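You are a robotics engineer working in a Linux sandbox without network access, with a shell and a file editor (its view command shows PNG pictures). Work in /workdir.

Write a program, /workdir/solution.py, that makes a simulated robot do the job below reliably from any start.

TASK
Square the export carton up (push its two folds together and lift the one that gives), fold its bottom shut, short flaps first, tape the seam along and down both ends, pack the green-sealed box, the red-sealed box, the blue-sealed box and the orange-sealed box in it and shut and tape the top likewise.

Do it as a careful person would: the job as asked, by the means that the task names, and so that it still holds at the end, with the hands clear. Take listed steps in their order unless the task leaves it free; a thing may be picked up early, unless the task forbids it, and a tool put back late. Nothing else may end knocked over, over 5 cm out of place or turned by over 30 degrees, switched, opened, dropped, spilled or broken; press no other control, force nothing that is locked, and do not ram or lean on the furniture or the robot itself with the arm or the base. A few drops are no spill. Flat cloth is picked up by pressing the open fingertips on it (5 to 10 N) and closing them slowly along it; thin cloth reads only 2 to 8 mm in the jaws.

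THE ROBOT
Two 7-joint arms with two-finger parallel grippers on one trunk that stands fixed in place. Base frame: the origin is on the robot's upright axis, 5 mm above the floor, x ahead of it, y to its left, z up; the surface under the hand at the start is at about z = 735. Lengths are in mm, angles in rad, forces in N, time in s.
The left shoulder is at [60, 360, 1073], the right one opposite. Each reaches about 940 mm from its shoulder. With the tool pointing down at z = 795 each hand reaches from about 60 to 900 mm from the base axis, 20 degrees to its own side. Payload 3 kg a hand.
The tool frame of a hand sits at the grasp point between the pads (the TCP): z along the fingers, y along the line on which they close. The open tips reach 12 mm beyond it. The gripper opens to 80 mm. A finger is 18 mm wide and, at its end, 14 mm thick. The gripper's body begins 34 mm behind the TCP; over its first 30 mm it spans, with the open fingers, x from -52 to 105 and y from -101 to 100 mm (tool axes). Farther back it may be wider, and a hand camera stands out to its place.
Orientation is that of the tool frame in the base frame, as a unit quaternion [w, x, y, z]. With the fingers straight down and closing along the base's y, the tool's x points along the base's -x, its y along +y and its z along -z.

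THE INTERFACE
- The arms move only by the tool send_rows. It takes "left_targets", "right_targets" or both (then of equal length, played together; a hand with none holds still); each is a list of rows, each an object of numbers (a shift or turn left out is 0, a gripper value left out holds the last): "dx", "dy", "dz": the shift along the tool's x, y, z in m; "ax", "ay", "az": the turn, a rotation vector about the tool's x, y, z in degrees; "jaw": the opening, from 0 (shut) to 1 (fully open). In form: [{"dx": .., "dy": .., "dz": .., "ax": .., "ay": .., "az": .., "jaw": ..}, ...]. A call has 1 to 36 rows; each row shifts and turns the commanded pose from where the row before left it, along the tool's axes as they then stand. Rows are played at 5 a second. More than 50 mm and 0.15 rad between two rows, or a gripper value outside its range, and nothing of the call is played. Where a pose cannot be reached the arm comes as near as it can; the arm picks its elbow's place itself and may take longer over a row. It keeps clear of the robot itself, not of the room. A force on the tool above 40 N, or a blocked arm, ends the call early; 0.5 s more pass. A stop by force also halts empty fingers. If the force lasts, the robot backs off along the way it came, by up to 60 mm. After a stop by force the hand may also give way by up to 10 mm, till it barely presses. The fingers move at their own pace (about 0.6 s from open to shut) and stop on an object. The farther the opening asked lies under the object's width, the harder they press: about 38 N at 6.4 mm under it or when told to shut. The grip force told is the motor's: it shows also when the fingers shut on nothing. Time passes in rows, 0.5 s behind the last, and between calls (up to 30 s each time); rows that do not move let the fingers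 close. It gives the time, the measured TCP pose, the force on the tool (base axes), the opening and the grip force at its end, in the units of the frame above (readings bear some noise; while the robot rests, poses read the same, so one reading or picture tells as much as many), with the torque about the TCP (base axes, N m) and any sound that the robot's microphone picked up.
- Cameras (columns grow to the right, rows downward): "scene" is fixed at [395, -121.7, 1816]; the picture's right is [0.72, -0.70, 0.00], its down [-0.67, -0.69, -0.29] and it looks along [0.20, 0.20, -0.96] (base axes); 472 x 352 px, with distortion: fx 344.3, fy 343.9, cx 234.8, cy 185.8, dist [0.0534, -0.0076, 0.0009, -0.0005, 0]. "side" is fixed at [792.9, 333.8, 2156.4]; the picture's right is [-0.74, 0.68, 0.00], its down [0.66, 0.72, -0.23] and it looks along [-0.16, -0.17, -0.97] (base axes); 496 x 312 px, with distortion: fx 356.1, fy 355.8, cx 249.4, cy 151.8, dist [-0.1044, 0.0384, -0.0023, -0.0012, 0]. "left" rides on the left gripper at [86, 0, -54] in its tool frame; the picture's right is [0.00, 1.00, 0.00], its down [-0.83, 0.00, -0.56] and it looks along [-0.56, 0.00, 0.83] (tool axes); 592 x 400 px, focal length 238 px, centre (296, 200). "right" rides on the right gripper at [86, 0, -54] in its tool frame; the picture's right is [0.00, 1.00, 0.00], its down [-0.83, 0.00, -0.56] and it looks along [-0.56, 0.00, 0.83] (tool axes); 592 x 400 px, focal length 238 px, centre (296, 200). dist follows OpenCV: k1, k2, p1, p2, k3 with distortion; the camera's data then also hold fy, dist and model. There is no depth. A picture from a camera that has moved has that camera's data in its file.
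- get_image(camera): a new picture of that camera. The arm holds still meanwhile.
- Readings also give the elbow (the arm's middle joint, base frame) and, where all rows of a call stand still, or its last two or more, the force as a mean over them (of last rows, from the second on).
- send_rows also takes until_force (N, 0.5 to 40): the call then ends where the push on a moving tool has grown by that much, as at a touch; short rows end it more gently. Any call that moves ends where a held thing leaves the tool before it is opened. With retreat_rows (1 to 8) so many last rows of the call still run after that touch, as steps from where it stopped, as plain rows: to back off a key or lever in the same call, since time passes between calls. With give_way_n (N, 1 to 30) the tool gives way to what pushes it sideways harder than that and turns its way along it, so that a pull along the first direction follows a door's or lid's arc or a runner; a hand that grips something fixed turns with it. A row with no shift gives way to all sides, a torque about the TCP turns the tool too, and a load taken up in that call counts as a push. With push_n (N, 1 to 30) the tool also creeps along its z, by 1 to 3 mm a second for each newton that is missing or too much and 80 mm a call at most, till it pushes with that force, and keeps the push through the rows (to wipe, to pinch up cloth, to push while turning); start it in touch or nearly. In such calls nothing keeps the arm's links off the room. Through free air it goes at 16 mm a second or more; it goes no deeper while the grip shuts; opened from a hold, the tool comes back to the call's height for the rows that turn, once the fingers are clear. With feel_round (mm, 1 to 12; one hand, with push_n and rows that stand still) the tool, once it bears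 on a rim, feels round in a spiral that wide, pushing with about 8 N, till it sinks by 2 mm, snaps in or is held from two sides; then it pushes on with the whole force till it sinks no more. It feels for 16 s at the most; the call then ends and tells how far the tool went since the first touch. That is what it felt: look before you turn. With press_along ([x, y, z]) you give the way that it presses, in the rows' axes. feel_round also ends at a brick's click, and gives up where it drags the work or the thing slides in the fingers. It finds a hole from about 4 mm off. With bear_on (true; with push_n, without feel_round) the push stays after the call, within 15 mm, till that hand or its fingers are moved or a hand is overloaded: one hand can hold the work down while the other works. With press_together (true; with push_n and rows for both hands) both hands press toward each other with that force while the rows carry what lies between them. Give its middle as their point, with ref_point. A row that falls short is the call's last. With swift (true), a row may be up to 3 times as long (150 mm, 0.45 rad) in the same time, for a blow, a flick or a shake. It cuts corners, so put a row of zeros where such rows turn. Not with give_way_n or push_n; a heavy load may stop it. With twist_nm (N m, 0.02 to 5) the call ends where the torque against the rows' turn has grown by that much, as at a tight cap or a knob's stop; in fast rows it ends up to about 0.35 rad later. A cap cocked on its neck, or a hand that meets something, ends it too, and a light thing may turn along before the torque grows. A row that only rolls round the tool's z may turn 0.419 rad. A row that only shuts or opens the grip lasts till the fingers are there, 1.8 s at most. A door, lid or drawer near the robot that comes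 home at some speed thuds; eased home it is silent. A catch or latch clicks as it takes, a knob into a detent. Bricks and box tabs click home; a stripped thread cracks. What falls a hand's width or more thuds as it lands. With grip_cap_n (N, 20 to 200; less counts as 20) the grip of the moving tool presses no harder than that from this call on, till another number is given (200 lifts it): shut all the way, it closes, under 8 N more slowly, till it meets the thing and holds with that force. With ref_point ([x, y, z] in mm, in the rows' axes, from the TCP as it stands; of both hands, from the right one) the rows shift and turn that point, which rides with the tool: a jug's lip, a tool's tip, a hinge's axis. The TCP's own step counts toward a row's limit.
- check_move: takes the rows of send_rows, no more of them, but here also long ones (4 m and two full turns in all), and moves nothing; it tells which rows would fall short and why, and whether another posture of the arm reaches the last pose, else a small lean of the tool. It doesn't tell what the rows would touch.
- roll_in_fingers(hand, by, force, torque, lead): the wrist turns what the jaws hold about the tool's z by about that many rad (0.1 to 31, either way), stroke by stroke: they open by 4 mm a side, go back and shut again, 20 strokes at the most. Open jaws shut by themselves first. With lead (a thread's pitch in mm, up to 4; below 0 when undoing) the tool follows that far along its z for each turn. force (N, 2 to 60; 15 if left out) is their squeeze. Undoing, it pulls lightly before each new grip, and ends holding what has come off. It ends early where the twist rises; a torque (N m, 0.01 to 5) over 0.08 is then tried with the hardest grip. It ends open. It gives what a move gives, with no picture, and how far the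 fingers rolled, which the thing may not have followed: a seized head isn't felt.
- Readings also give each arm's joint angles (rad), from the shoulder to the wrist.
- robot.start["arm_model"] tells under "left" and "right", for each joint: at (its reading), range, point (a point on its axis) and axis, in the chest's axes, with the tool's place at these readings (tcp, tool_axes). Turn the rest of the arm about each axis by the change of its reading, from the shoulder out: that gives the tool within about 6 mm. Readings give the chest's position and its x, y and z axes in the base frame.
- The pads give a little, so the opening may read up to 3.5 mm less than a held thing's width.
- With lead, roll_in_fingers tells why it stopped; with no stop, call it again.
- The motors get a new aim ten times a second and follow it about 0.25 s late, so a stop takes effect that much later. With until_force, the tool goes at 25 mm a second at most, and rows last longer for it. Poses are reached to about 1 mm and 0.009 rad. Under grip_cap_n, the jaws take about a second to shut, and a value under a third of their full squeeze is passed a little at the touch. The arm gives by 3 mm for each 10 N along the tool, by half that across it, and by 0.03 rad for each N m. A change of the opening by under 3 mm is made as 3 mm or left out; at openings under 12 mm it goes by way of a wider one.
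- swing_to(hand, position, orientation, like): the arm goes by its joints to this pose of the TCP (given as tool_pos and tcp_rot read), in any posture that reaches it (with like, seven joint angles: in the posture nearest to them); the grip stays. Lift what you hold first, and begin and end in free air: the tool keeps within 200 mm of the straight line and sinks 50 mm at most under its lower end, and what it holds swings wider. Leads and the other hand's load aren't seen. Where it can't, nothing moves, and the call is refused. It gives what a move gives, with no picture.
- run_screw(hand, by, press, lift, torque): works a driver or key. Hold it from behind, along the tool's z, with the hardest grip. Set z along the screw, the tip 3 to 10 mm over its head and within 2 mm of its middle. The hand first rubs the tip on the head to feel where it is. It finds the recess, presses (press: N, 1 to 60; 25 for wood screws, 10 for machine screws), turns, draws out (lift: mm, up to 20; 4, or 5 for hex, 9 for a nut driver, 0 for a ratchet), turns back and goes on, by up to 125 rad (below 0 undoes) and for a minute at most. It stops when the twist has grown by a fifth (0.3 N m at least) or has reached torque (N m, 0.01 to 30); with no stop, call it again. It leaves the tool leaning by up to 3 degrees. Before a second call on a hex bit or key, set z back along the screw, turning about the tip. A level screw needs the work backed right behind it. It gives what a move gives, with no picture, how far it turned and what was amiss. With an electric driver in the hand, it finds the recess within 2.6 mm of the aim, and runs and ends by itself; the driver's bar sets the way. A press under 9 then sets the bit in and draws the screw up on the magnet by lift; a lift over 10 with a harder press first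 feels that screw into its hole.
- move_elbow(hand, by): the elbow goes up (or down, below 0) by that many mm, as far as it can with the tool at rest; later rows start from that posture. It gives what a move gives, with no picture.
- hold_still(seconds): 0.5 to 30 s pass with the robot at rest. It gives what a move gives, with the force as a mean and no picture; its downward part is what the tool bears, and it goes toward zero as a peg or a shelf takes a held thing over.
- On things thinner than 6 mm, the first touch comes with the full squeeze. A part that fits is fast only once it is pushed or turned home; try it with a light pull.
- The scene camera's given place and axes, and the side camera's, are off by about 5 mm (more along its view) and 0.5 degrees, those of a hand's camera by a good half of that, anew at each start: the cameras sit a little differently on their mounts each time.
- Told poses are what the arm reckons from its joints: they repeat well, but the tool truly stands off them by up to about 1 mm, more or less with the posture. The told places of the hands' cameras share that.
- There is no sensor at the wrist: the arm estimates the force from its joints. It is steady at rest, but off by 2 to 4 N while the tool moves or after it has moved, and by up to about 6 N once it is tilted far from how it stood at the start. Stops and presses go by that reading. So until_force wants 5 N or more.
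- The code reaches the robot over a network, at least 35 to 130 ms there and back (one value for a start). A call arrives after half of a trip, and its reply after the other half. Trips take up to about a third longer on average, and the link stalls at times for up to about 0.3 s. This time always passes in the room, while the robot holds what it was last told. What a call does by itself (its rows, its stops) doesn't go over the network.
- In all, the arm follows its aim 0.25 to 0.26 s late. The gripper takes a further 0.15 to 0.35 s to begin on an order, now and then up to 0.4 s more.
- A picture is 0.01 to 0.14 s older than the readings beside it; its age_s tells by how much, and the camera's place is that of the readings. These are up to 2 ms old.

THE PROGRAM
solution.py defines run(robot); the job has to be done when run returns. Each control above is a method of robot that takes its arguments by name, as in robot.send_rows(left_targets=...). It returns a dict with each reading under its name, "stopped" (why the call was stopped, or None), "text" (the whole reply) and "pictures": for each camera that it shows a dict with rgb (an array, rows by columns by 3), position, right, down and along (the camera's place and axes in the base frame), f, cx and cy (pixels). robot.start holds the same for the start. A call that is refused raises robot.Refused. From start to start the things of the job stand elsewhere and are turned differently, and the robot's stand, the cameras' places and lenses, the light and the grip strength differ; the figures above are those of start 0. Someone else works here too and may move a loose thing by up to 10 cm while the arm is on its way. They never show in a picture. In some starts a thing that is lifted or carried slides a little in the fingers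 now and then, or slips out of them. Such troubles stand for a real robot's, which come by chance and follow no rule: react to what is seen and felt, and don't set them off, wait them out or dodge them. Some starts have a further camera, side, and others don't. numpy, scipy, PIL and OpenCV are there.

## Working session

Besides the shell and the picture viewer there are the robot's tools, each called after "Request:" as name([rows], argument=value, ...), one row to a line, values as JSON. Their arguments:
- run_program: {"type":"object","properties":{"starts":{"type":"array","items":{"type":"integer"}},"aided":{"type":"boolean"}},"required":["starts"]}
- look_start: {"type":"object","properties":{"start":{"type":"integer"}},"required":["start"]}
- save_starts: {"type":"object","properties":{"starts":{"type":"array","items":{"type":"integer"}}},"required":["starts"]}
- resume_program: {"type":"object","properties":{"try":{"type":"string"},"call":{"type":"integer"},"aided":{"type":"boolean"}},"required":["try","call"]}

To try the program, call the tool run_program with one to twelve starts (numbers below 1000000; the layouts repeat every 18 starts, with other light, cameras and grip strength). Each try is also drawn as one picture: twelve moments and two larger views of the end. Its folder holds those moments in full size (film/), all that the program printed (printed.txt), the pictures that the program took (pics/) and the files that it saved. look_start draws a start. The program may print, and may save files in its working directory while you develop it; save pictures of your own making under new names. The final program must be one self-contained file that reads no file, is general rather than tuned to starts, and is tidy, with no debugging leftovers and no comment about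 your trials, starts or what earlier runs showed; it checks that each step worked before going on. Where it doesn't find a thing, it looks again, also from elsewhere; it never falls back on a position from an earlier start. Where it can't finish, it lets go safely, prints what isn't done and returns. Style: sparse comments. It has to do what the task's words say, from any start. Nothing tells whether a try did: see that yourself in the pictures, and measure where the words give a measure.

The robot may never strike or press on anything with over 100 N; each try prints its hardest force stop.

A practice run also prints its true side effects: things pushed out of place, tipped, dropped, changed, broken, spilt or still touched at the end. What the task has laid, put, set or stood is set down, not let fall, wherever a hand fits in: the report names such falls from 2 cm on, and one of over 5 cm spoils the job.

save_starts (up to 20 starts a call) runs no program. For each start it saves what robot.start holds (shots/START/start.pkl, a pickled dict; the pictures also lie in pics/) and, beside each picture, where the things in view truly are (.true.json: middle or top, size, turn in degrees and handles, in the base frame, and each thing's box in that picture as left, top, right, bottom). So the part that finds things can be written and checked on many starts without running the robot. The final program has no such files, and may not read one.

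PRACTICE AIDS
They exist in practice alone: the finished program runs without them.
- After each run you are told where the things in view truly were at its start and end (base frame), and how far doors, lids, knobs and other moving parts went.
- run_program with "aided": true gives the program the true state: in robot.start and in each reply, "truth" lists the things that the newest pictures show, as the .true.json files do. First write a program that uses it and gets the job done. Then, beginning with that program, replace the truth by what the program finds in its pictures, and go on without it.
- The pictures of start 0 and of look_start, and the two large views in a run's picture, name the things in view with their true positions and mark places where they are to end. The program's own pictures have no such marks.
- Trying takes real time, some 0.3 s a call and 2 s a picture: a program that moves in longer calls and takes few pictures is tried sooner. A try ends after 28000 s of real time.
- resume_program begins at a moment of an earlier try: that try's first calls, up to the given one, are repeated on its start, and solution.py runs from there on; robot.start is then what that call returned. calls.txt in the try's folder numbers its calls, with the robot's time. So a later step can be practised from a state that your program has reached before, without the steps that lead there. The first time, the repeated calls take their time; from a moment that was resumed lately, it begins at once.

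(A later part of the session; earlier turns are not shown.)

```bash
cd /workdir; wc -l src/*; cat src/a_base.py src/b_move.py
```

```text
   87 src/a_base.py
  205 src/b_move.py
  166 src/c_see.py
  145 src/d_find.py
  123 src/e_poses.py
  168 src/f_room.py
  726 src/g_job.py
    9 src/h_run.py
  141 src/z_dev.py
 1770 total
"""Erect a flat carton, tape its bottom, pack four sealed boxes in it and tape its top.

Lengths are in mm and angles in degrees. A pose is (position, rotation matrix[, jaw opening]).
"""
import contextlib
import functools
import itertools
import re

import cv2
import numpy as np
from scipy import ndimage
from scipy.spatial.transform import Rotation

X, Y, Z = np.eye(3)
FLAT = np.array([1.0, 1.0, 0.0])
SIDES = {"left": 1, "right": -1}
SEALS = ("green", "red", "blue", "orange")

LENGTH, WIDTH, HEIGHT, FLAP, BOARD = 209.5, 149.5, 151.0, 75.0, 3.5
HALF_FLAT, FLAT_TOP = (LENGTH + WIDTH) / 2, 13.1
BOX_TOP = 130.0
TIP, PALM = 12.0, 34.0
CAMERA, CAMERA_VIEW = np.array([86.0, 0.0, -54.0]), np.array([-0.56, 0.0, 0.83])
RIM_OVER, RIM_UPRIGHT = FLAP + HEIGHT, HEIGHT + 1.2
GUN_WRIST = -190.0
GUN_HUB, GUN_GRIP, GUN_ROLLER = np.array([[37.0, 9.8, 53.4], [-40.0, -17.5, 29.0], [141.5, -50.5, 29.0]])
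GUN_ROLL, GUN_HANDLE = np.array([[37.0, 9.8, 29.0], [-87.5, -17.5, 29.0]])
# Ways for the gun to lie: roll, pitch and the height of its middle.
FACE_UP, PLATE_UP, ON_EDGE = (0, 0, 29), (180, 3, 27), [(90, 7, 46), (-90, 22, 50), (-90, 0, 65), (-90, -20, 77)]


class Trouble(Exception):
    """A step did not work."""


def require(condition, otherwise):
    if not condition:
        raise Trouble(otherwise)


def vec(*values):
    return np.array(values, float)


def unit(v):
    return v / np.linalg.norm(v)


def sin(angle):
    return np.sin(np.radians(angle))


def cos(angle):
    return np.cos(np.radians(angle))


def heading(v):
    return np.degrees(np.arctan2(v[1], v[0]))


def wrap(angle, period=360):
    return (angle + period / 2) % period - period / 2


def rot(axis, angle):
    return Rotation.from_rotvec(axis * np.radians(angle)).as_matrix()


def frame(z, x):
    z = unit(z)
    x = unit(x - z * (z @ x))
    return np.c_[x, np.cross(z, x), z]


def grid(*axes):
    return np.array(list(itertools.product(*axes)), float)


def raised(pose, by):
    return (pose[0] + Z * by,) + tuple(pose[1:])


def withdrawn(pose, by):
    return pose[0] - by * pose[1][:, 2], pose[1]


# ---------------------------------------------------------------- moving

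class Site:
    """A frame that stands on the table."""

    def __init__(self, x=0.0, y=0.0, turn=0.0, z=0.0):
        self.origin, self.axes = vec(x, y, z), rot(Z, turn)

    def world(self, points):
        return self.origin + points @ self.axes.T

    def local(self, points):
        return (points - self.origin) @ self.axes

    def pose(self, pose):
        return (self.world(pose[0]), self.axes @ pose[1]) + tuple(pose[2:])


class ArmModel:
    def __init__(self, start, hand):
        model, chest = start["arm_model"][hand], vec(*start["chest position"])
        self.rest, self.limits = vec(*model["at"]), np.array(model["range"]).T
        self.points, self.axes = np.array(model["point"]) + chest, np.array([unit(vec(*a)) for a in model["axis"]])
        self.tool, self.tool_axes = vec(*model["tcp"]) + chest, np.array(model["tool_axes"]).T
        self.roll_sign = np.sign(self.axes[6] @ self.tool_axes[:, 2])

    def forward(self, joints):
        turn, shift, points, axes = np.eye(3), np.zeros(3), [], []
        steps = Rotation.from_rotvec(self.axes * (joints - self.rest)[:, None]).as_matrix()
        for point, axis, step in zip(self.points, self.axes, steps):
            points.append(turn @ point + shift)
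            axes.append(turn @ axis)
            shift, turn = shift + turn @ (point - step @ point), turn @ step
        return turn @ self.tool + shift, turn @ self.tool_axes, np.array(points), np.array(axes)

    def posture(self, pose, wrist=None):
        """Joint angles for the pose, and the degrees left to the nearest limit (below 0: no reach).

        The elbow is up, unless the last joint's angle is given.
        """
        bearing = heading(pose[0] - 200 * pose[1][:, 2] - self.points[0]) * self.axes[0, 2]
        if wrist is None:
            joints, free = np.radians(vec(bearing, 0, 0, 115, 0, 60, 0)), np.arange(7) != 2
            level = self.forward(joints)[1].T @ pose[1]
            joints[6] = self.roll_sign * np.arctan2(level[1, 0] - level[0, 1], level[0, 0] + level[1, 1])
        else:
            joints, free = np.radians(vec(bearing, 30, 0, 125, 0, 5, wrist)), np.arange(7) != 6
        for _ in range(25):
            tool, turn, points, axes = self.forward(joints)
            miss = np.r_[(pose[0] - tool) / 300, Rotation.from_matrix(pose[1] @ turn.T).as_rotvec()]
            slopes = np.r_[np.cross(axes, tool - points).T / 300, axes.T] * free
            step = slopes.T @ np.linalg.solve(slopes @ slopes.T + 1e-3 * np.eye(6), miss)
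            joints += step / max(1, abs(step).max() / 0.4)
            if abs(miss).max() < 1e-3:
                break
        middle = self.limits[:, 6].mean()
        joints[6] = middle + wrap(joints[6] - middle, 2 * np.pi)
        spare = np.degrees(np.r_[joints - self.limits[0], self.limits[1] - joints, joints[3] - 0.6].min())
        return joints, spare if abs(miss).max() < 0.005 else -20 - 100 * abs(miss).max()

    def forearm(self, pose):
        """Points about 45 mm under the skin of the forearm, which bulges towards the robot's middle."""
        _, _, points, axes = self.forward(self.posture(pose)[0])
        back, bulge = unit(points[3] - points[5]), -np.sign(self.points[0, 1]) * axes[5]
        return points[5] + np.array([(0, 0), (0, 80), (100, 70), (220, 0)]) @ (back, bulge)

    def lifted(self, pose, height, reach=760):
        """The pose at no less than this height, shifted to or from the shoulder as far as the elbow demands."""
        place = np.maximum(pose[0], (-np.inf, -np.inf, height))
        arm = place - 210 * pose[1][:, 2] - self.points[0]
        excess = np.linalg.norm(arm) - np.clip(np.linalg.norm(arm), 255, reach) if place[2] > pose[0][2] else 0
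        return place - 1.2 * excess * unit(arm * FLAT), pose[1]


class Hands:
    def __init__(self, robot):
        self.robot, self.reply = robot, robot.start
        self.models = {hand: ArmModel(robot.start, hand) for hand in SIDES}
        self.aim = {hand: self.pose(hand) for hand in SIDES}
        self.loaded = set()
        self.heard = ""

    def read(self, hand, name):
        return np.array(self.reply[f"{hand}_{name}"], float)

    def pose(self, hand):
        return self.read(hand, "tool_pos"), Rotation.from_quat(np.roll(self.read(hand, "tcp_rot"), -1)).as_matrix()

    def jaw(self, hand):
        return float(self.read(hand, "gripper_width"))

    def wait(self, seconds):
        self.reply = self.robot.hold_still(seconds=seconds)

    def paths(self, ways, step, turn):
        """Cut the hands' waypoints into equally many short steps; rolls go the way the wrist allows."""
        paths = {hand: [self.aim[hand]] for hand in ways}
        wrists = {hand: model.roll_sign * (self.read(hand, "joint angles")[6] - model.limits[:, 6].mean())
                  for hand, model in self.models.items()}
        for i in range(max(map(len, ways.values()))):
            legs, count = {}, 1
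            for hand, way in ways.items():
                start, goal = paths[hand][-1], way[min(i, len(way) - 1)]
                change = start[1].T @ goal[1]
                lean = np.cross(Z, change[:, 2])
                lean *= np.arctan2(np.linalg.norm(lean), change[2, 2]) / (np.linalg.norm(lean) + 1e-12)
                roll = (Rotation.from_rotvec(-lean) * Rotation.from_matrix(change)).as_rotvec()[2]
                if abs(roll) > 0.6 and abs(wrists[hand] + roll) > np.pi:
                    roll -= 2 * np.pi * np.sign(roll)
                wrists[hand] += roll
                legs[hand] = start, goal, lean, roll
                count = max(count, np.linalg.norm(goal[0] - start[0]) / step,
                            np.degrees(np.linalg.norm(lean + roll * Z)) / turn)
            for hand, (start, goal, lean, roll) in legs.items():
                for part in np.linspace(0, 1, int(np.ceil(count - 1e-6)) + 1)[1:]:
                    change = Rotation.from_rotvec(lean * part) * Rotation.from_rotvec(Z * roll * part)
                    paths[hand].append((start[0] + (goal[0] - start[0]) * part, start[1] @ change.as_matrix()) + goal[2:])
        return {hand: path[1:] for hand, path in paths.items()}

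    def rows(self, hand, path):
        rows = []
        for before, pose in zip([self.aim[hand]] + path, path):
            shift = (pose[0] - before[0]) @ before[1] / 1000
            turn = np.degrees(Rotation.from_matrix(before[1].T @ pose[1]).as_rotvec())
            values = np.r_[shift, turn, np.clip(pose[2:], 0, 80) / 80].tolist()
            rows.append(dict(zip(("dx", "dy", "dz", "ax", "ay", "az", "jaw"), values)))
        return rows

    def move(self, site=Site(), left=None, right=None, step=35, turn=7, **options):
        """Go through poses given in the site's frame. Tells whether an awaited touch ended the move."""
        ways = {hand: [site.pose(pose) for pose in (way if isinstance(way, list) else [way])]
                for hand, way in zip(SIDES, (left, right)) if way is not None}
        may_go_on = step <= 10 and "until_force" not in options
        for _ in range(12):
            paths = self.paths(ways, step, turn)
            targets = {f"{hand}_targets": self.rows(hand, path[:36]) for hand, path in paths.items()}
            self.reply = self.robot.send_rows(**targets, **options)
            self.heard += self.reply["text"].partition("heard:")[2].split("\n")[0]
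            stop, short = self.reply["stopped"] or "", re.search(r"out of reach.*", self.reply["text"])
            cut = stop or short and short.group()
            self.aim.update({hand: self.pose(hand) if cut else path[:36][-1][:2] for hand, path in paths.items()})
            if "as was asked" in stop:
                return True
            if "passed its limit" in stop and may_go_on:
                may_go_on = False
            elif stop and "left the tool" not in stop or any(f"({hand} hand)" in stop for hand in self.loaded):
                self.halt(stop)
            done = int(re.search(r"\d+", cut).group()) if cut else 36
            for hand, path in paths.items():
                give = (25 if path[done:] else 12) + 0.6 * np.linalg.norm(self.read(hand, "force"))
                if not stop and np.linalg.norm(self.pose(hand)[0] - path[:done][-1][0]) > give:
                    self.halt(f"the {hand} hand fell short of its pose")
                ways[hand] = path[done:]
            if not all(ways.values()):
                return False
        return self.halt("the way is out of reach")

    def halt(self, reason):
        self.aim = {hand: self.pose(hand) for hand in SIDES}
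        raise Trouble(reason)

    def swing(self, hand, pose, wrist=None):
        """Go through free air by the joints, so that the elbow ends where it should."""
        joints = self.models[hand].posture(pose, wrist)[0]
        if abs(joints - self.read(hand, "joint angles")).max() > 0.2:
            with contextlib.suppress(self.robot.Refused):
                self.reply = self.robot.swing_to(hand=hand, position=pose[0].tolist(), like=joints.tolist(),
                                                 orientation=np.roll(Rotation.from_matrix(pose[1]).as_quat(), 1).tolist())
                stop = self.reply["stopped"]
                self.aim[hand] = self.pose(hand) if stop else pose[:2]
                return require(not stop, stop)
        return self.move(**{hand: pose[:2]})

    def rise(self, height, hands=SIDES, **pace):
        ways = {hand: [self.models[hand].lifted(pose, min(pose[0][2] + 50, height), np.inf),
                       self.models[hand].lifted(pose, height)]
                for hand, pose in self.aim.items() if hand in hands and pose[0][2] < height - 5}
        if ways:
            self.move(**ways, **pace)

    def travel(self, site, height, **goals):
        """Rise to a height over the table, go across and come down to the goals."""
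        def room_for(hand):
            return min(np.linalg.norm(goals[hand][0] - pose[0]) for other, pose in self.aim.items() if other != hand)

        goals, height = {hand: site.pose(goal) for hand, goal in goals.items()}, site.origin[2] + height
        self.rise(height, goals)
        for hand in sorted(goals, key=room_for, reverse=True):
            self.swing(hand, self.models[hand].lifted(goals[hand], height))
        self.move(**goals)

    def grip(self, hand, force):
        self.move(**{hand: self.aim[hand] + (0,)}, grip_cap_n=force)
        self.loaded.add(hand)
        return self.jaw(hand)

    def release(self, hand, jaw):
        self.loaded.discard(hand)
        self.move(**{hand: [self.aim[hand] + (jaw,)] * 4})


def both(pose_for):
    return {hand: pose_for(side) for hand, side in SIDES.items()}
```

```bash
cd /workdir; sed -n 1,380p src/g_job.py
```

```text
# ---------------------------------------------------------------- the job

def flap_folds(bottom=(0, 0), top=(0, 0)):
    """Folds of all flaps from those of each end's long and short ones."""
    return vec(*bottom, *bottom, *top, *top)


class Job:
    def __init__(self, robot):
        self.hands = Hands(robot)
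        self.eyes = {hand: Eye() for hand in SIDES}
        self.table = 738.0
        self.tries, self.failures = 0, (Trouble, robot.Refused)
        self.lie, self.carton, self.folds = "flat", None, flap_folds()
        self.gun, self.gun_home, self.boxes = None, None, {}
        self.gun_seat, self.gun_slide = np.zeros((2, 2))
        self.gun_taken, self.tape_laid = False, False
        self.survey, self.room, self.work = [], None, None
        self.bearings = itertools.cycle((120, 40, 170, 80, 0))

    @property
    def bench(self):
        return Site(z=self.table)

    @property
    def site(self):
        return Site(*self.carton[:3], self.table)

    @property
    def rim(self):
        return RIM_UPRIGHT if self.lie == "upright" else RIM_OVER

    def move(self, **ways):
        return self.hands.move(self.site, **ways)

    def shots(self, *hands):
        return [Shot(self.hands.robot.get_image(camera=hand)["pictures"][hand], self.eyes[hand],
                     self.hands.pose(hand) + (self.hands.jaw(hand),)) for hand in hands or SIDES]

    def overview(self, *hands):
        """Go to where the cameras see the whole table; to another such place at each new try."""
        shift = (vec(0, 0, 0), vec(-60, 50, -30), vec(40, -60, -20))[self.tries % 3]
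        goals = {hand: (vec(505, 100 + 200 * SIDES[hand], 400) + shift, leaning(-X, -14), 80) for hand in hands or SIDES}
        self.hands.travel(self.bench, 370, **goals)

    def park_right(self):
        self.hands.travel(self.bench, 370, right=(vec(520, -360, 370), leaning(-X, 0), 80))

    def stations(self):
        self.hands.travel(self.site, self.rim + 130,
                          **both(lambda side: station(rot(Z, 15 * (self.tries % 2)) @ Y * side, self.rim)))

    def see_carton(self, *hands):
        """Measure the carton afresh and tell how far it has moved."""
        shots, model, flat = self.shots(*hands), carton_model(self.lie, self.table), self.lie == "flat"
        guesses = [np.r_[self.carton[:4], 0, self.folds]] + [self.carton] * (not self.folded())

        def fitted(guess):
            square = abs(wrap(guess[5:], 90)) < 5
            return fit(shots, "brown", model, guess, np.r_[20, 20, 8, 4, 0, np.where(square, 0 if flat else 2.5, 10)])

        if flat:
            guesses += [np.r_[self.carton[:3], corner, 0, self.folds] for corner in (15, 30, 45)]
        reach, turns = (260, range(-84, 85, 6)) if flat or self.tries else (130, range(-36, 37, 6))
        searched = (search(shots, "brown", model, guess, reach, turns, 10) for guess in guesses)
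        state, match = self.carton, 0
        for found in map(fitted, itertools.chain(guesses, searched)):
            state, match = found if found[1] > match + 0.06 else (state, match)
            if match > 0.7:
                break
        require(match > (0.6 if flat else 0.3), f"the carton does not look as it should (match {match:.2f})")
        moved = np.linalg.norm((state - self.carton)[:3] * vec(1, 1, 3))
        if len(shots) > 1 or moved > 12:
            self.carton = state
        return moved

    @staticmethod
    def close_in(go, see):
        """Approach a thing until it is still where it was last seen."""
        for _ in range(4):
            go()
            if see() < 15:
                return
        raise Trouble("a thing keeps moving")

    def inspect(self):
        self.close_in(self.stations, self.see_carton)

    def squeeze(self):
        return (self.hands.read("left", "force") - self.hands.read("right", "force")) @ self.site.axes / 2

    def feel_down(self, hand, depth, force=8):
        return self.hands.move(**{hand: raised(self.hands.aim[hand], -depth)}, step=2, until_force=force)

    # finding the things

    def find_carton(self):
        self.overview()
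        shots, model = self.shots(), carton_model("flat", self.table)
        spread = np.r_[30, 30, 10, 0, 10, np.zeros(8)]
        guess = search(shots, "brown", model, np.r_[580, 130, 0, 2.1, 0, self.folds], 340, range(-220, -40, 6))
        state, match = fit(shots, "brown", model, guess, spread)
        require(match > 0.35, "no flat carton is in view")
        state[2] = max(state[2] - vec(0, 180), key=lambda turn: slot_depth(shots, vec(*state[:2], turn, self.table + state[4])))
        middle = (vec(*state[:2], 0) + vec(520, 80, 0)) / 2
        for bearing, aside, lean in ((130, 70, -8), (70, 10, 0)):
            self.hands.move(self.bench, **both(
                lambda side: viewing(middle + side * aside * Y, rot(Z, side * bearing) @ X, lean, 400)))
            shots += self.shots()
        state = self.calibrate(shots, state, spread)
        self.carton, self.survey = state, shots
        self.press_on_carton({"left": (TIP * Z, leaning(rot(Z, 150 - state[2]) @ X, 0), 0)})
        self.table = self.hands.pose("left")[0][2] - TIP - FLAT_TOP
        self.overview("left")
        self.calibrate(shots, state, spread * (np.arange(13) < 3))

    def calibrate(self, shots, guess, spread):
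        eyes = list(self.eyes.values())
        state, match = fit(shots, "brown", carton_model("flat", self.table), guess, spread, eyes)
        require(match > 0.85, "the views of the flat carton disagree")
        for eye, mount in zip(eyes, state[13:].reshape(2, 6)):
            eye.mount = mount
        self.table += state[4]
        return np.r_[state[:4], 0, self.folds]

    def see_gun(self, reach=130):
        def model(state):
            return Site(*state, self.table).world(gun_faces())

        shots = self.shots("left")
        guess = vec(660, 490, 0) if self.gun is None else self.gun
        state = fit(shots, "red", model, search(shots, "red", model, guess, reach, range(-48, 49, 8), 8), (9, 9, 5))[0]
        require(gun_likeness(shots, Site(*state, self.table), FACE_UP) > 0.6, "the tape gun is not in view")
        self.gun = state
        self.survey += shots
        return np.linalg.norm((state - guess) * vec(1, 1, 3))

    def over_gun(self):
        self.hands.travel(self.bench, 330, left=viewing(vec(*self.gun[:2], 30) - 35 * Y, rot(Z, 55) @ X, -20, 290))

    def find_gun(self):
        self.hands.travel(self.bench, 370, left=viewing(vec(620 + 60 * (self.tries % 3), 370, 0), -X, -8, 500))
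        self.see_gun(280)
        self.close_in(self.over_gun, self.see_gun)
        self.gun_home = self.gun
        self.overview("left")

    def view_from_above(self, hand, point):
        out = unit((self.hands.models[hand].points[0] - point) * FLAT)
        views = [viewing(self.bench.local(point), out, lean, 290 + 30 * (self.tries % 4)) for lean in range(-15, 31, 5)]
        view = max(views, key=lambda pose: min(self.spare(hand, [self.bench.pose(pose)]), 10))
        self.hands.travel(self.bench, 330, **{hand: view})

    def spare(self, hand, poses):
        return min(self.hands.models[hand].posture(pose)[1] for pose in poses)

    def find_boxes(self):
        self.overview("right")
        shot = self.shots("right")[0]
        near, _, score = max((find_box(shot, seal, vec(650, -150, self.table + BOX_TOP), 350) for seal in SEALS),
                             key=lambda found: found[2])
        require(score > 0.3, "no sealed box is in view")
        self.view_from_above("right", near)
        shots = self.shots("right")
        for seal in SEALS:
            self.see_box(shots, seal, near, 260)
        self.survey += shots
        self.overview("right")

    def see_box(self, shots, seal, near, reach):
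        top, turn, score = find_box(shots[0], seal, near, reach)
        require(score > 0.35, f"the {seal}-sealed box is not in view")
        self.boxes[seal] = fit_box(shots[0], top, turn)
        return np.linalg.norm(top - near)

    def map_room(self):
        tops, turns = zip(*self.boxes.values())
        stand = Site(*np.mean(tops, axis=0)[:2], turns[1], self.table)
        self.room = Room(self.survey, self.table, carton_model("flat", self.table)(self.carton),
                         Site(*self.gun, self.table), stand)
        self.work = work_place(self.room, self.hands.models)

    # squaring the carton up

    def press_on_carton(self, tips):
        hover = {hand: raised(tip, 170) for hand, tip in tips.items()}
        hover.setdefault("right", viewing(0 * Z, rot(Z, -120 - self.carton[2]) @ X, 15, 560))
        self.close_in(lambda: self.hands.travel(self.site, 200, **hover), self.see_carton)
        self.move(**{hand: raised(tip, 35) for hand, tip in tips.items()}, step=20)
        for hand in tips:
            require(self.feel_down(hand, 50), "the fingertip did not meet the carton")

    def off(self, place):
        return np.linalg.norm((self.carton[:3] - place) * vec(1, 1, 3))

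    def slide_flat(self, goal):
        way = sliding_way(self.room, self.carton[:3], goal)
        tips = dragging_hands(self.room, self.hands.models, way)
        self.press_on_carton(tips)
        if self.off(way[0]) < 15:
            held = {hand: (self.site.local(self.hands.aim[hand][0]) - 4 * Z, tip[1]) for hand, tip in tips.items()}
            sites = [Site(*place, self.table) for place in (self.carton[:3], *way[1:], goal + 3 * unit(goal - way[-2]))]
            self.carton[:3] = way[-3]
            self.hands.move(**{hand: [site.pose(pose) for site in sites] for hand, pose in held.items()}, step=8, turn=2)

    def make_room(self):
        """Slide the flat carton to where both hands fit beside its folds."""
        goal = None
        for _ in range(4):
            self.overview()
            self.see_carton()
            goal = opening_place(self.room, self.hands.models, self.carton[:3]) if goal is None else goal
            if self.off(goal) < 14:
                return
            self.slide_flat(goal)
        raise Trouble("the flat carton would not slide clear")

    def open_carton(self):
        """Push the folds together, lift the one that gives and pinch it."""
        near, far = -HALF_FLAT * X, HALF_FLAT * X
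        self.close_in(lambda: self.hands.travel(self.site, 220, left=pusher(near + vec(90, 0, 220), 20),
                                                right=lifter(far + vec(0, 0, 220), 12, 60)), self.see_carton)

        def hinged(corner, press):
            rising = far + (BOARD + WIDTH * sin(corner)) * Z
            sliding = far - (LENGTH + WIDTH * cos(corner)) * X
            return (pusher(sliding + press * X, np.interp(corner, (20, 70), (5, 43))),
                    lifter(rising - press * unit(rising - sliding - 2 * Z), 12, 60))

        def tilted(corner, rise, jaw, press=1):
            span = LENGTH * slope(rise) + WIDTH * slope(rise + corner)
            rising, lean = far + vec(-2.5 * rise, 0, 6 + span[2]), 25 + rise / 4.5
            hook = lifter(rising - 24 * slope(90 - lean) + 2 * X, lean, jaw)
            return (pusher(rising * FLAT + (press - span[0]) * X, min(43, 8 + rise)),
                    astride(rising, corner, rise, lean, jaw) if rise > 20 else hook)

        def follow(pairs, **pace):
            self.move(**dict(zip(SIDES, map(list, zip(*pairs)))), **pace)

        self.move(left=[pusher(near + vec(-10, 0, 80), 5), pusher(near + vec(-5, 0, 25), 5)],
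                  right=[lifter(far + vec(10, 0, 90), 12, 60), lifter(far + vec(10, 0, 55), 12, 60)], step=20)
        self.move(left=pusher(near + vec(-4, 0, 1), 5), step=5)
        if self.carton[3] < 9:
            self.move(right=lifter(far + vec(4, 0, 8), 12, 60), step=6)
            press = 13
            for _ in range(2):
                self.move(left=pusher(near + vec(press, 0, -1), 5), right=lifter(far + vec(-press, 0, 10), 12, 60), step=2)
                press = min(press + (self.squeeze() @ X + 33.5) / 3, 19)
            follow([hinged(corner, np.interp(corner, (8, 22, 45, 60), (press, 12, 6, 4)))
                    for corner in (4, 8, 14, 22, 32, 45, 60)], step=5, turn=3)
            follow([hinged(*stage) for stage in ((45, 3), (30, 3), (20, 3), (18, -10))], step=6)
        self.move(right=[lifter(far + vec(8, 0, 25), 18, 58), lifter(far + vec(-6, 0, 14), 25, 56)], step=5)
        self.move(left=hinged(10, 16)[0], step=3)
        follow([tilted(22, 0, 50, 12)], step=5)
        require(self.squeeze() @ X < -4, "the fold slipped off the finger")
        follow([tilted(*stage) for stage in ((30, 8, 45, 4), (34, 18, 40), (34, 28, 34), (32, 40, 28))], step=7)
        backing = self.site.local(self.hands.aim["left"][0])
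        pinch = tilted(32, 40, 28)[1][:2] + (0,)
        follow([((backing - 2 * i * X, leaning(X, -43)), pinch) for i in range(6)], grip_cap_n=20)
        self.hands.loaded.add("right")
        self.move(right=raised(pinch, 25), step=3)
        require(5 < self.hands.jaw("right") < 22, "the carton's fold is not in the fingers")
        self.move(left=pusher(vec(-150, 0, 100), 20), right=lifter(vec(110, 0, 380), 0, 0), step=15)

    def square_up(self):
        """Stand the opened sleeve on one fold and press the other down past square, so that it stays square."""
        self.make_room()
        self.open_carton()
        place = squaring_place(self.room, self.hands.models, self.work)
        spot, hands = Site(*place, self.table), self.hands
        aside = self.site.pose(pusher(vec(-200, 0, 360), 0))
        hands.move(left=[aside, (vec(600, max(aside[0][1], 380), aside[0][2]), aside[1])])
        hands.move(spot, right=[lifter(380 * Z, 0, 0), lifter(350 * Z, 0, 0)], step=20)
        require(self.feel_down("right", 50, 6) and hands.jaw("right") > 5, "the sleeve did not come down on its fold")
        hands.release("right", 34)

        def diamond(corner):
            span = LENGTH * X + WIDTH * slope(corner)
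            top, rise = np.linalg.norm(span) * Z, 90 - np.degrees(np.arctan2(span[2], span[0]))
            if corner < 75:
                return top - PALM * Z, lifter(top, 0, 0)[1], 14 + 100 * sin(corner / 2) / cos(corner / 2)
            return astride(top - Z, corner, rise, (90 - rise - corner / 2) * 0.6, np.interp(corner, (80, 120), (76, 30)))

        hands.move(spot, right=[diamond(corner) for corner in (25, 35, 45, 55, 65)], step=2)
        hands.move(spot, right=[diamond(corner) for corner in (80, 90, 100, 110, 120, 135)], step=5)
        hands.wait(12)
        hands.move(spot, right=[astride(vec(-WIDTH, 0, BOARD) + LENGTH * slope(180 - corner), corner, 180 - corner, -10, 30)
                                for corner in (125, 110, 95, 85)], step=8)
        self.lie = "lying"
        self.carton = np.r_[spot.world(-WIDTH / 2 * X)[:2], place[2], 91, 0, self.folds]

    def stand_up(self):
        """Tip the sleeve onto its top flaps by one bottom flap and turn it to the place of work."""
        hands, edge = self.hands, 149 * Y
        self.overview("right")
        self.see_carton()
        require(abs(self.carton[3] - 90) < 12, "the sleeve did not stay square")
        hands.travel(self.site, 370, right=viewing(vec(0, 30, 110), rot(Z, 20) @ Y, 5, 430))
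        hands.travel(self.site, 340, left=raised(tipping(edge - 60 * Y, 0), 130)[:1] + (leaning(X, 0), 40))
        hands.swing("left", self.site.pose(raised(tipping(edge - 50 * Y, 0), 90)))
        self.close_in(lambda: self.move(left=tipping(edge - 50 * Y, 0)), lambda: self.see_carton("right"))
        edge = edge - LENGTH / 2 * cos(self.carton[3]) * X
        self.move(left=tipping(edge, 0), step=10)
        require(2 < hands.grip("left", 20) < 6, "the flap is not in the fingers")
        self.park_right()
        pivot = self.site.local(vec(*self.work[:2], self.table)) - 106 * Y
        self.move(left=[tipping(edge + (pivot - edge + 15 * Z) * part, 36 * part) for part in np.linspace(0, 1, 8)],
                  step=12, turn=3)
        self.move(left=[tipping(pivot - 2 * Z, angle) for angle in (36, 45, 55, 65, 75, 85)] + [tipping(pivot, 90)],
                  step=6, turn=2)
        start = Site(*self.work[:2], self.carton[2] + 90, self.table)
        held = start.local(hands.aim["left"][0]), start.axes.T @ hands.aim["left"][1]
        way = [Site(*self.work[:2], turn, self.table) for turn in np.linspace(self.carton[2] + 90, self.work[2] + self.carton[3] - 90, 12)]
        hands.move(left=[site.pose(raised(held, 12)) for site in way] + [way[-1].pose(raised(held, 2))], step=8, turn=4)
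        hands.release("left", 30)
        self.lie = "over"
        self.carton[:4] = *self.work, 90

    # flaps

    def set_folds(self, long, short):
        self.folds = flap_folds((long, short)) if self.lie == "over" else flap_folds((90, 90), (long, short))

    def folded(self):
        return abs(self.carton[5:] - self.folds).max() < 28

    def check_flaps(self, what):
        self.inspect()
        require(self.folded(), f"the {what} did not stay folded")

    def bring_to_work(self):
        """Look at the carton; if it has been moved, slide it back between the fingertips."""
        self.inspect()
        if self.off(self.work) < 16:
            return
        near, touching = (both(lambda side: on_walls(self.rim, side, self.folds.min() < 0, gap)) for gap in (16, 0))
        self.move(**{hand: [raised(pose, 100), pose, touching[hand]] for hand, pose in near.items()}, step=8)
        way = [Site(*place, self.table) for place in np.linspace(self.carton[:3], self.work, 6)]
        self.hands.move(**{hand: [site.pose(pose) for site in way] for hand, pose in touching.items()}, step=5, turn=2)
        self.carton[:3] = self.work
        self.move(**{hand: [pose, raised(pose, 100)] for hand, pose in near.items()}, step=12)
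        self.inspect()

    def spread_long_flaps(self):
        """Crease the long flaps outward, out of the way of the short ones and of the hands."""
        self.inspect()
        rim = self.rim
        self.move(**both(lambda side: [raised(in_long_flap(rim, side, -30), 60), raised(in_long_flap(rim, side, 0, 10), 50),
                                       in_long_flap(rim, side, 0, 10)]), step=20)
        self.set_folds(-50, 0)
        self.move(**both(lambda side: [in_long_flap(rim, side, fold) for fold in range(-30, -91, -15)]), step=5)
        self.hands.wait(3)
        self.move(**both(lambda side: [in_long_flap(rim, side, fold) for fold in (-60, -30)]), step=10)
        self.check_flaps("spread flaps")

    def fold_short_flaps(self):
        """Over an empty carton they are creased well past level; over the boxes there is no room for that."""
        self.bring_to_work()
        rim, empty = self.rim, self.lie == "over"
        folds = np.linspace(25, 150 if empty else 98, 9)
        self.move(**both(lambda side: [station(rot(Z, 45) @ Y * side, rim - 20), raised(on_short_flap(rim, side, 0, 15), 60),
                                       on_short_flap(rim, side, 0, 15)]), step=20)
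        self.set_folds(-50, 85 if empty else 60)
        self.move(**both(lambda side: [on_short_flap(rim, side, fold) for fold in folds]), step=5)
        self.hands.wait(28)
        self.move(**both(lambda side: [on_short_flap(rim, side, fold) for fold in folds[-2:1:-2]]
                         + [raised(on_short_flap(rim, side, 0), 60), station(rot(Z, 45) @ Y * side, rim - 20)]), step=12)
        self.check_flaps("short flaps")

    def fold_long_flaps(self):
        self.bring_to_work()
        rim = self.rim
        above = both(lambda side: raised(on_long_flap(rim, side, -58, 15), 80))
        beside = both(lambda side: on_long_flap(rim, side, -58, 15))
        rising = both(lambda side: [on_long_flap(rim, side, fold) for fold in (-40, -20, 0, 20, 40, 55)])
        if self.lie == "over":
            self.move(**above)
            self.move(**beside, step=20)
            self.move(**rising, step=5)
        else:
```

```bash
cd /workdir; sed -n 380,760p src/g_job.py; cat src/h_run.py
```

```text
        else:
            # The left hand keeps the short flaps down until the first long one covers them.
            high, low, down = (holding_down(vec(0, 40, rim + height), 90, 20) for height in (90, 45, -2))
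            self.move(left=[high, low], right=[above["right"], beside["right"]], step=20)
            self.move(left=down, step=5)
            self.move(right=rising["right"], step=5)
            self.move(left=[high, above["left"], beside["left"]], step=15)
            self.move(left=rising["left"], step=5)
        self.set_folds(50, 80)
        self.move(**both(lambda side: [on_long_flap(rim, side, fold) for fold in (70, 90)]), step=5)
        self.hands.wait(25)
        self.move(**both(lambda side: [on_long_flap(rim, side, fold) for fold in (60, 30)]), step=10)
        self.check_flaps("long flaps")

    # taping

    def roller(self, x, z, steep, y=0):
        return rolling(vec(x, y, self.rim + BOARD + z), steep, on_gun(*self.gun_slide))

    def gun_aloft(self):
        return Site(self.gun[0] - 60, self.gun[1] - 90, 30, self.table).pose(raised(on_gun(), 280))

    def hover_over_gun(self, droop=0, height=100):
        pose = Site(*self.gun, self.table).pose(raised(on_gun(droop), height))
        joints, spare = self.hands.models["left"].posture(pose, GUN_WRIST)
        self.hands.swing("left", pose, GUN_WRIST if spare > 0 and abs(joints[2]) < 1.25 else None)

    def see_gun_slide(self):
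        """How far the gun has drooped and slid in the fingers."""
        place, turn = self.hands.pose("left")
        *slide, match = find_gun_slide(self.shots("left")[0], lambda p: place + (p - GUN_GRIP) @ on_gun()[1] @ turn.T)
        return vec(*slide) if match > 0.6 else vec(50, 0)

    def reach_for_gun(self):
        self.close_in(self.over_gun, self.see_gun)
        self.hover_over_gun()

    def grip_gun(self, lie=FACE_UP):
        hands, rest, hold = self.hands, Site(*self.gun, self.table), on_fallen_gun(lie)
        hands.move(rest, left=raised(hold, 55) + (50,), step=20)
        hands.move(rest, left=hold, step=10)
        self.gun_taken = True
        require(abs(hands.grip("left", 200) - 22) < 3, "the gun's handle is not in the fingers")
        self.gun_seat = self.see_gun_slide()
        hands.move(rest, left=raised(hold, 100), step=15)

    def take_gun(self):
        self.close_in(self.hover_over_gun, self.see_gun)
        self.gun_home = self.gun_home if self.tries else self.gun
        self.grip_gun()
        self.check_gun()

    def check_gun(self):
        self.gun_slide = self.see_gun_slide() - self.gun_seat
        require(abs(self.gun_slide).max() < 15, "the gun slid too far in the fingers")

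    def put_gun_back(self):
        hands, home = self.hands, Site(*self.gun_home, self.table)
        self.gun = self.gun_home
        if np.linalg.norm(home.local(hands.aim["left"][0])) > 180:
            hands.swing("left", self.gun_aloft())
        self.hover_over_gun(np.clip(self.see_gun_slide()[0] - 15, 0, 20))
        hands.move(home, left=raised(on_gun(), -1), step=5, until_force=20)
        hands.release("left", 50)
        hands.move(home, left=raised(on_gun(), 100) + (80,), step=20)
        require(self.see_gun() < 50, "the gun did not stay where it was put")
        self.gun_taken = False
        hands.swing("left", self.gun_aloft())

    def see_fallen_gun(self):
        """How the gun lies, and whether that is sure. If it is not found, the next look goes elsewhere."""
        for _ in range(3):
            point, shots = vec(*self.gun[:2], self.table + 170), []
            for aside in min(70, self.room.within(self.room.wall, point) - 170) - vec(0, 140):
                self.view_from_above("left", point + aside * Y)
                shots += self.shots("left")
                shots[-1].leave_out(carton_model(self.lie, self.table)(self.carton))
            lie, self.gun, likeness = find_fallen_gun(shots, self.gun, self.table)
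            if likeness < 0.25:
                self.gun = self.site.world(rot(Z, next(self.bearings)) @ X * 260) * FLAT
            elif likeness > 0.65 or np.linalg.norm((self.gun - point)[:2]) < 60:
                return lie, likeness > 0.55
        raise Trouble("the tape gun is not in view")

    def drag_gun(self, lie, shift):
        """Press the fingertips on the roll and draw it along; a gun on edge topples that way."""
        hands, top = self.hands, Site(*self.gun).world(fallen(GUN_ROLL, lie)) * FLAT + 55 * Z
        start = self.bench.pose(poking(self.room, hands.models["left"], [top + 70 * Z, top, top + shift]))
        hands.travel(Site(), self.table + 340, left=raised(start, 60))
        hands.move(left=start, step=12)
        require(self.feel_down("left", 85), "the fingertips did not meet the gun")
        pressing = hands.aim["left"][0] - 3 * Z
        hands.move(left=[(pressing, start[1]), (pressing + shift, start[1])], step=8)
        self.gun = self.gun + shift

    def stand_gun_on_its_roll(self):
        hands, spot = self.hands, Site(*rolling_over_place(self.room, self.hands.models), self.table)
        hands.swing("left", spot.pose(raised(gun_on_its_roll(), 220)))
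        hands.move(spot, left=raised(gun_on_its_roll(), 30), step=20)
        self.feel_down("left", 35, 6)
        hands.release("left", 80)
        hands.move(left=withdrawn(hands.aim["left"], 70), step=8)
        self.gun = spot.origin * FLAT

    def recover_gun(self):
        """Bring a gun that has slipped out of the fingers back to its place, face up."""
        self.inspect()
        self.park_right()
        self.room.blocks[:-1] = [(self.site, (-110, -80, 0), (110, 80, self.rim + 50))]
        for _ in range(10):
            lie, sure = self.see_fallen_gun()
            if sure and lie == FACE_UP and np.linalg.norm((self.gun - self.gun_home) * vec(1, 1, 2)) < 30:
                self.gun_taken = False
                return
            shift = gun_shift(self.room, self.hands.models, self.gun, lie, 0 if sure else 80)
            if shift.any():
                self.drag_gun(lie, shift)
            elif lie in ON_EDGE:
                self.drag_gun(lie, rot(Z, self.gun[2]) @ Y * 90 * sin(lie[0]))
            else:
                self.hover_over_gun(height=300)
                self.grip_gun(lie)
                self.hands.rise(self.table + 340, step=20)
                (self.put_gun_back if lie == FACE_UP else self.stand_gun_on_its_roll)()
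        raise Trouble("the tape gun could not be laid back")

    def roll(self, *track, step=3):
        """Take the roller through places (x, z, steep) in the plane of the seam."""
        self.move(left=[self.roller(*place) for place in track], step=step, turn=2)

    def stick(self, place, inward):
        """Roll to the place; dab it harder and harder unless the tape is heard to unroll."""
        dabs = [(place - 6 * inward, place + depth * inward, place - 6 * inward) for depth in range(6, 17, 2)]
        for track in [(place,)] + dabs:
            self.roll(*track, step=3 if len(track) == 1 else 45)
            heard, self.hands.heard = self.hands.heard, ""
            require("snap" not in heard, "the tape tore")
            if "rip" in heard:
                return True
        return False

    def tape_wall(self, start, depths, steep):
        def twist():
            return self.hands.read("left", "torque") @ self.site.axes[:, 1]

        self.roll((start, depths[0], steep))
        end, free = np.sign(start), twist()
        for x in start - end * np.arange(1.5, 15, 1.5):
            self.roll((x, depths[0], steep))
            if end * (free - twist()) > 0.25:
                break
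        for z in depths:
            require(self.stick(vec(x, z, steep), -end * X), "the tape does not stick to the carton's end")
            self.roll((x, z, steep))

    def tape_seam(self, places, z, free):
        """Keep up the roller's push along the seam, and give the height at which it ends."""
        stuck = [True]
        for x in places:
            stuck.append(self.stick(vec(x, z, np.interp(x, (-96, -55, 96), (95, 86, 56))), vec(0, -0.4, 0)))
            require(any(stuck[-2:]), "the tape does not stick to the seam")
            z += np.clip(0.3 * (self.hands.read("left", "force")[2] - free - 7.5), -1.2, 1.2)
        return z

    def draw_gun_off(self):
        place, turn = self.hands.aim["left"]
        if abs(self.site.local(place)[1]) < 80 and turn[2, 2] > -0.5:
            off = 5 * np.sign(self.site.local(place)[0])
            self.hands.move(left=[(place + self.site.axes @ shift, turn) for shift in ((off, 20, 10), (off, 120, 45))], step=12)
            self.move(left=self.roller(0, 60, 90, 125), step=15)

    def lay_tape(self):
        """Roll the tape up the near end, along the seam and down the far end, and tip the gun onto its blade there."""
        hands, places = self.hands, np.linspace(-96, 96, 12)

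        def holder(x, y, z):
            return holding_down(vec(x, y, self.rim + BOARD + z), *((-90, 45) if y else (-45, 30)))

        self.close_in(lambda: self.move(right=station(-Y, self.rim)), lambda: self.see_carton("right"))
        self.move(right=holder(40, 0, 80))
        self.move(right=holder(40, 0, -9), step=8)
        self.set_folds(90, 90)
        self.take_gun()
        hands.swing("left", self.gun_aloft())
        hands.swing("left", self.site.pose(self.roller(-135, 60, 90, 125)))
        self.check_gun()
        self.move(left=[self.roller(-135, 20, 90, 110), self.roller(-132, -20, 92, 60), self.roller(-128, -56, 95)], step=15)
        hands.heard = ""
        self.tape_wall(-124, (-56, -32, -12), 95)
        self.roll((-119, 6, 95), (-112, 13, 95), (-101, 13, 95))
        free = hands.read("left", "force")[2]
        z = self.tape_seam(places[:3], 6, free)
        self.move(right=[holder(40, 0, 40), holder(0, -62, 25)], step=15)
        self.move(right=holder(0, -62, -9), step=5)
        self.tape_seam(places[3:], z, free)
        self.roll((102, 13, 56), (114, 13, 56), (124, 5, 56), (129, -8, 48))
        self.tape_wall(129, (-12, -32, -52), 40)
        self.roll((122, -52, 50), (118, -52, 63))
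        self.tape_laid = True
        self.draw_gun_off()

    def tape(self):
        if self.gun_taken:
            self.recover_gun()
        if not self.tape_laid:
            self.bring_to_work()
            self.reach_for_gun()
            self.lay_tape()
            self.put_gun_back()
        self.tape_laid = False
        self.check_tape()

    def check_tape(self):
        self.inspect()
        self.hands.travel(self.site, self.rim + 130, **both(lambda side: over_end(self.rim, side)))
        shots = self.shots()
        self.stations()
        seam = grid(np.linspace(-88, 88, 6), (0,), (self.rim + BOARD,))
        require(np.max([tape_tint(shot, self.site, seam) for shot in shots], axis=0).min() > 0.15, "the seam is not taped over")
        for shot, side in zip(shots, SIDES.values()):
            end = grid((-side * (LENGTH / 2 + BOARD),), (0,), self.rim - vec(15, 38))
            require(tape_tint(shot, self.site, end).min() > 0.06, "the tape does not run down both ends")

    # turning over and packing

    def turn_over(self):
        hands = self.hands
        self.bring_to_work()
        low, high = 101 * Z, 128 * Z

        def holds(middle, roll, gap):
            return both(lambda side: squeezing(side, middle, roll, gap))

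        for hand, pose in holds(high + 170 * Z, 0, 50).items():
            hands.swing(hand, self.site.pose(pose))
        self.move(**holds(high + 60 * Z, 0, 20), step=20)
        self.move(**holds(high, 0, 15), step=20)
        self.move(**holds(high, 0, -4.5), step=4)
        require(self.squeeze() @ Y > 6, "the carton is not between the hands")
        air = vec(15, 0, 300)
        stages = [(high + 20 * Z, 0), (air, 0)] + [(air, roll) for roll in range(6, 181, 6)] + [(low + 15 * Z, 180)]
        self.move(**both(lambda side: [squeezing(side, *stage, -4.5) for stage in stages]), step=10)
        self.move(**holds(low - Z, 180, -4.5), step=2)
        self.lie = "upright"
        self.set_folds(0, 0)
        self.move(**holds(low, 180, 15), step=4)
        self.move(**both(lambda side: [squeezing(side, low + 60 * Z, 180, 20), squeezing(side, air, 180, 50)]), step=20)
        for hand, side in SIDES.items():
            hands.swing(hand, self.site.pose(station(side * Y, self.rim + 30)))
        self.inspect()

    def plan_pick(self, seal):
        """The hand and its poses at the box, lifting it and over the carton; leant only as far as reach demands."""
        top, turn = self.boxes[seal]
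        plans = []
        for hand, end, lean in itertools.product(("right", "left"), (0, 180), (0, 8, 16, 24)):
            out, offset, depth = rot(Z, turn + end) @ X, 10 + 0.6 * lean, max(0, 8 - lean / 2)
            grasp = top - offset * out - depth * Z, leaning(out, -lean)
            clear = grasp[0] + 145 * Z - 2 * lean * out
            reach = (clear - self.hands.models[hand].points[0]) * FLAT
            aloft = clear + 105 * Z - unit(reach) * max(0, np.linalg.norm(reach) - 680 - 2 * lean)
            way = [grasp, raised(grasp, 45), (clear, grasp[1]), (aloft, grasp[1])]
            forearm = abs(self.site.local(self.hands.models[hand].forearm(grasp)))
            gap = np.linalg.norm(np.maximum(forearm - (LENGTH / 2, WIDTH / 2, RIM_OVER), 0), axis=1).min() - 45
            for out in (-X, X):
                inside = (lean / 2 - 4 - offset) * out + (BOX_TOP + 4 - depth) * Z, leaning(out, -lean)
                spare = self.spare(hand, way + [self.site.pose(raised(inside, up)) for up in (0, 246)])
                worth = min(spare, gap / 2 - 4, 12) - lean / 6 - 3 * (hand == "left") - out[0] / 4
                plans.append((worth, hand, way, inside))
        return max(plans, key=lambda plan: plan[0])[1:]

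    def pack(self, seal):
        hands, count = self.hands, SEALS.index(seal)
        hand = self.plan_pick(seal)[0]
        other = "left" if hand == "right" else "right"
        hands.travel(self.site, 340, **{other: viewing(100 * Z, rot(Z, 20 * SIDES[other]) @ Y * SIDES[other], 20, 520)})
        self.close_in(lambda: self.view_from_above(hand, self.boxes[seal][0]),
                      lambda: self.see_box(self.shots(hand), seal, self.boxes[seal][0], 130))
        chosen, way, inside = self.plan_pick(seal)
        require(chosen == hand, "the box now lies better for the other hand")
        hands.swing(hand, way[3])
        hands.move(**{hand: [way[2] + (46,), way[1]]}, step=15)
        hands.move(**{hand: way[0]}, step=8)
        require(21 < hands.grip(hand, 20) < 28, f"the {seal}-sealed box is not in the fingers")
        hands.move(**{hand: way[1]}, step=8)
        hands.move(**{hand: way[2:]}, step=20)
        self.see_carton(other)

        def at(y, z):
            return inside[0] + vec(0, y, z), inside[1]

        # Each box first shoves those before it to the wall, then backs off to leave the fingers room.
        entry, shove = (-44, 60 - 25 * count) if count else (10, 10)
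        final = shove - 21 if count else entry
        self.move(**{hand: [at(entry, 246), at(entry, 160)]}, step=25)
        self.move(**{hand: at(entry, 40)}, step=10)
        self.move(**{hand: [at(max(entry, -36), 22), at(shove, 22), at(final, 22)]}, step=5)
        self.feel_down(hand, 23, 12)
        hands.release(hand, 29)
        self.move(**{hand: [at(final, 40), at(0, 170)]}, step=15)
        top, _, score = find_box(self.shots(hand)[0], seal, self.site.world((BOX_TOP + 4) * Z), 70)
        require(score > 0.2, f"the {seal}-sealed box is not in the carton")

    def back_off(self):
        """Set down what is held and take both hands up."""
        hands = self.hands
        if self.gun_taken and "left" in hands.loaded:
            with contextlib.suppress(*self.failures):
                if hands.jaw("left") > 15:
                    self.draw_gun_off()
                    self.park_right()
                    self.put_gun_back()
            if self.gun_taken:
                self.gun = hands.pose("left")[0] * FLAT
        for hand in list(hands.loaded):
            hands.loaded.discard(hand)
            if hands.jaw(hand) > 2:
                self.feel_down(hand, hands.aim[hand][0][2] - self.table - 25)
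            hands.release(hand, hands.jaw(hand) + 20)
        hands.rise(self.table + 340, step=15)

    def attempt(self, name, step):
        for self.tries in range(6):
            try:
                step()
                return True
            except self.failures as trouble:
                print(f"Trying to {name}: {trouble}")
            for _ in range(3):
                with contextlib.suppress(*self.failures):
                    self.back_off()
                    break
        return False

    def steps(self):
        def shut(end):
            return [(f"fold the short {end} flaps", self.fold_short_flaps),
                    (f"fold the long {end} flaps", self.fold_long_flaps), (f"tape the {end}", self.tape)]

        return [("find the carton", self.find_carton), ("find the tape gun", self.find_gun),
                ("find the boxes", self.find_boxes), ("choose a place to work", self.map_room),
                ("square the carton up", self.square_up), ("stand it bottom up", self.stand_up),
                ("spread the long bottom flaps", self.spread_long_flaps), *shut("bottom"),
                ("turn the carton over", self.turn_over), ("spread the long top flaps", self.spread_long_flaps),
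                *[(f"pack the {seal}-sealed box", functools.partial(self.pack, seal)) for seal in SEALS], *shut("top")]



def run(robot):
    job = Job(robot)
    steps = job.steps()
    for done, (name, step) in enumerate(steps):
        if not job.attempt(name, step):
            print("Not done:", "; ".join(name for name, _ in steps[done:]))
            return
    print("The carton is packed and taped.")
```

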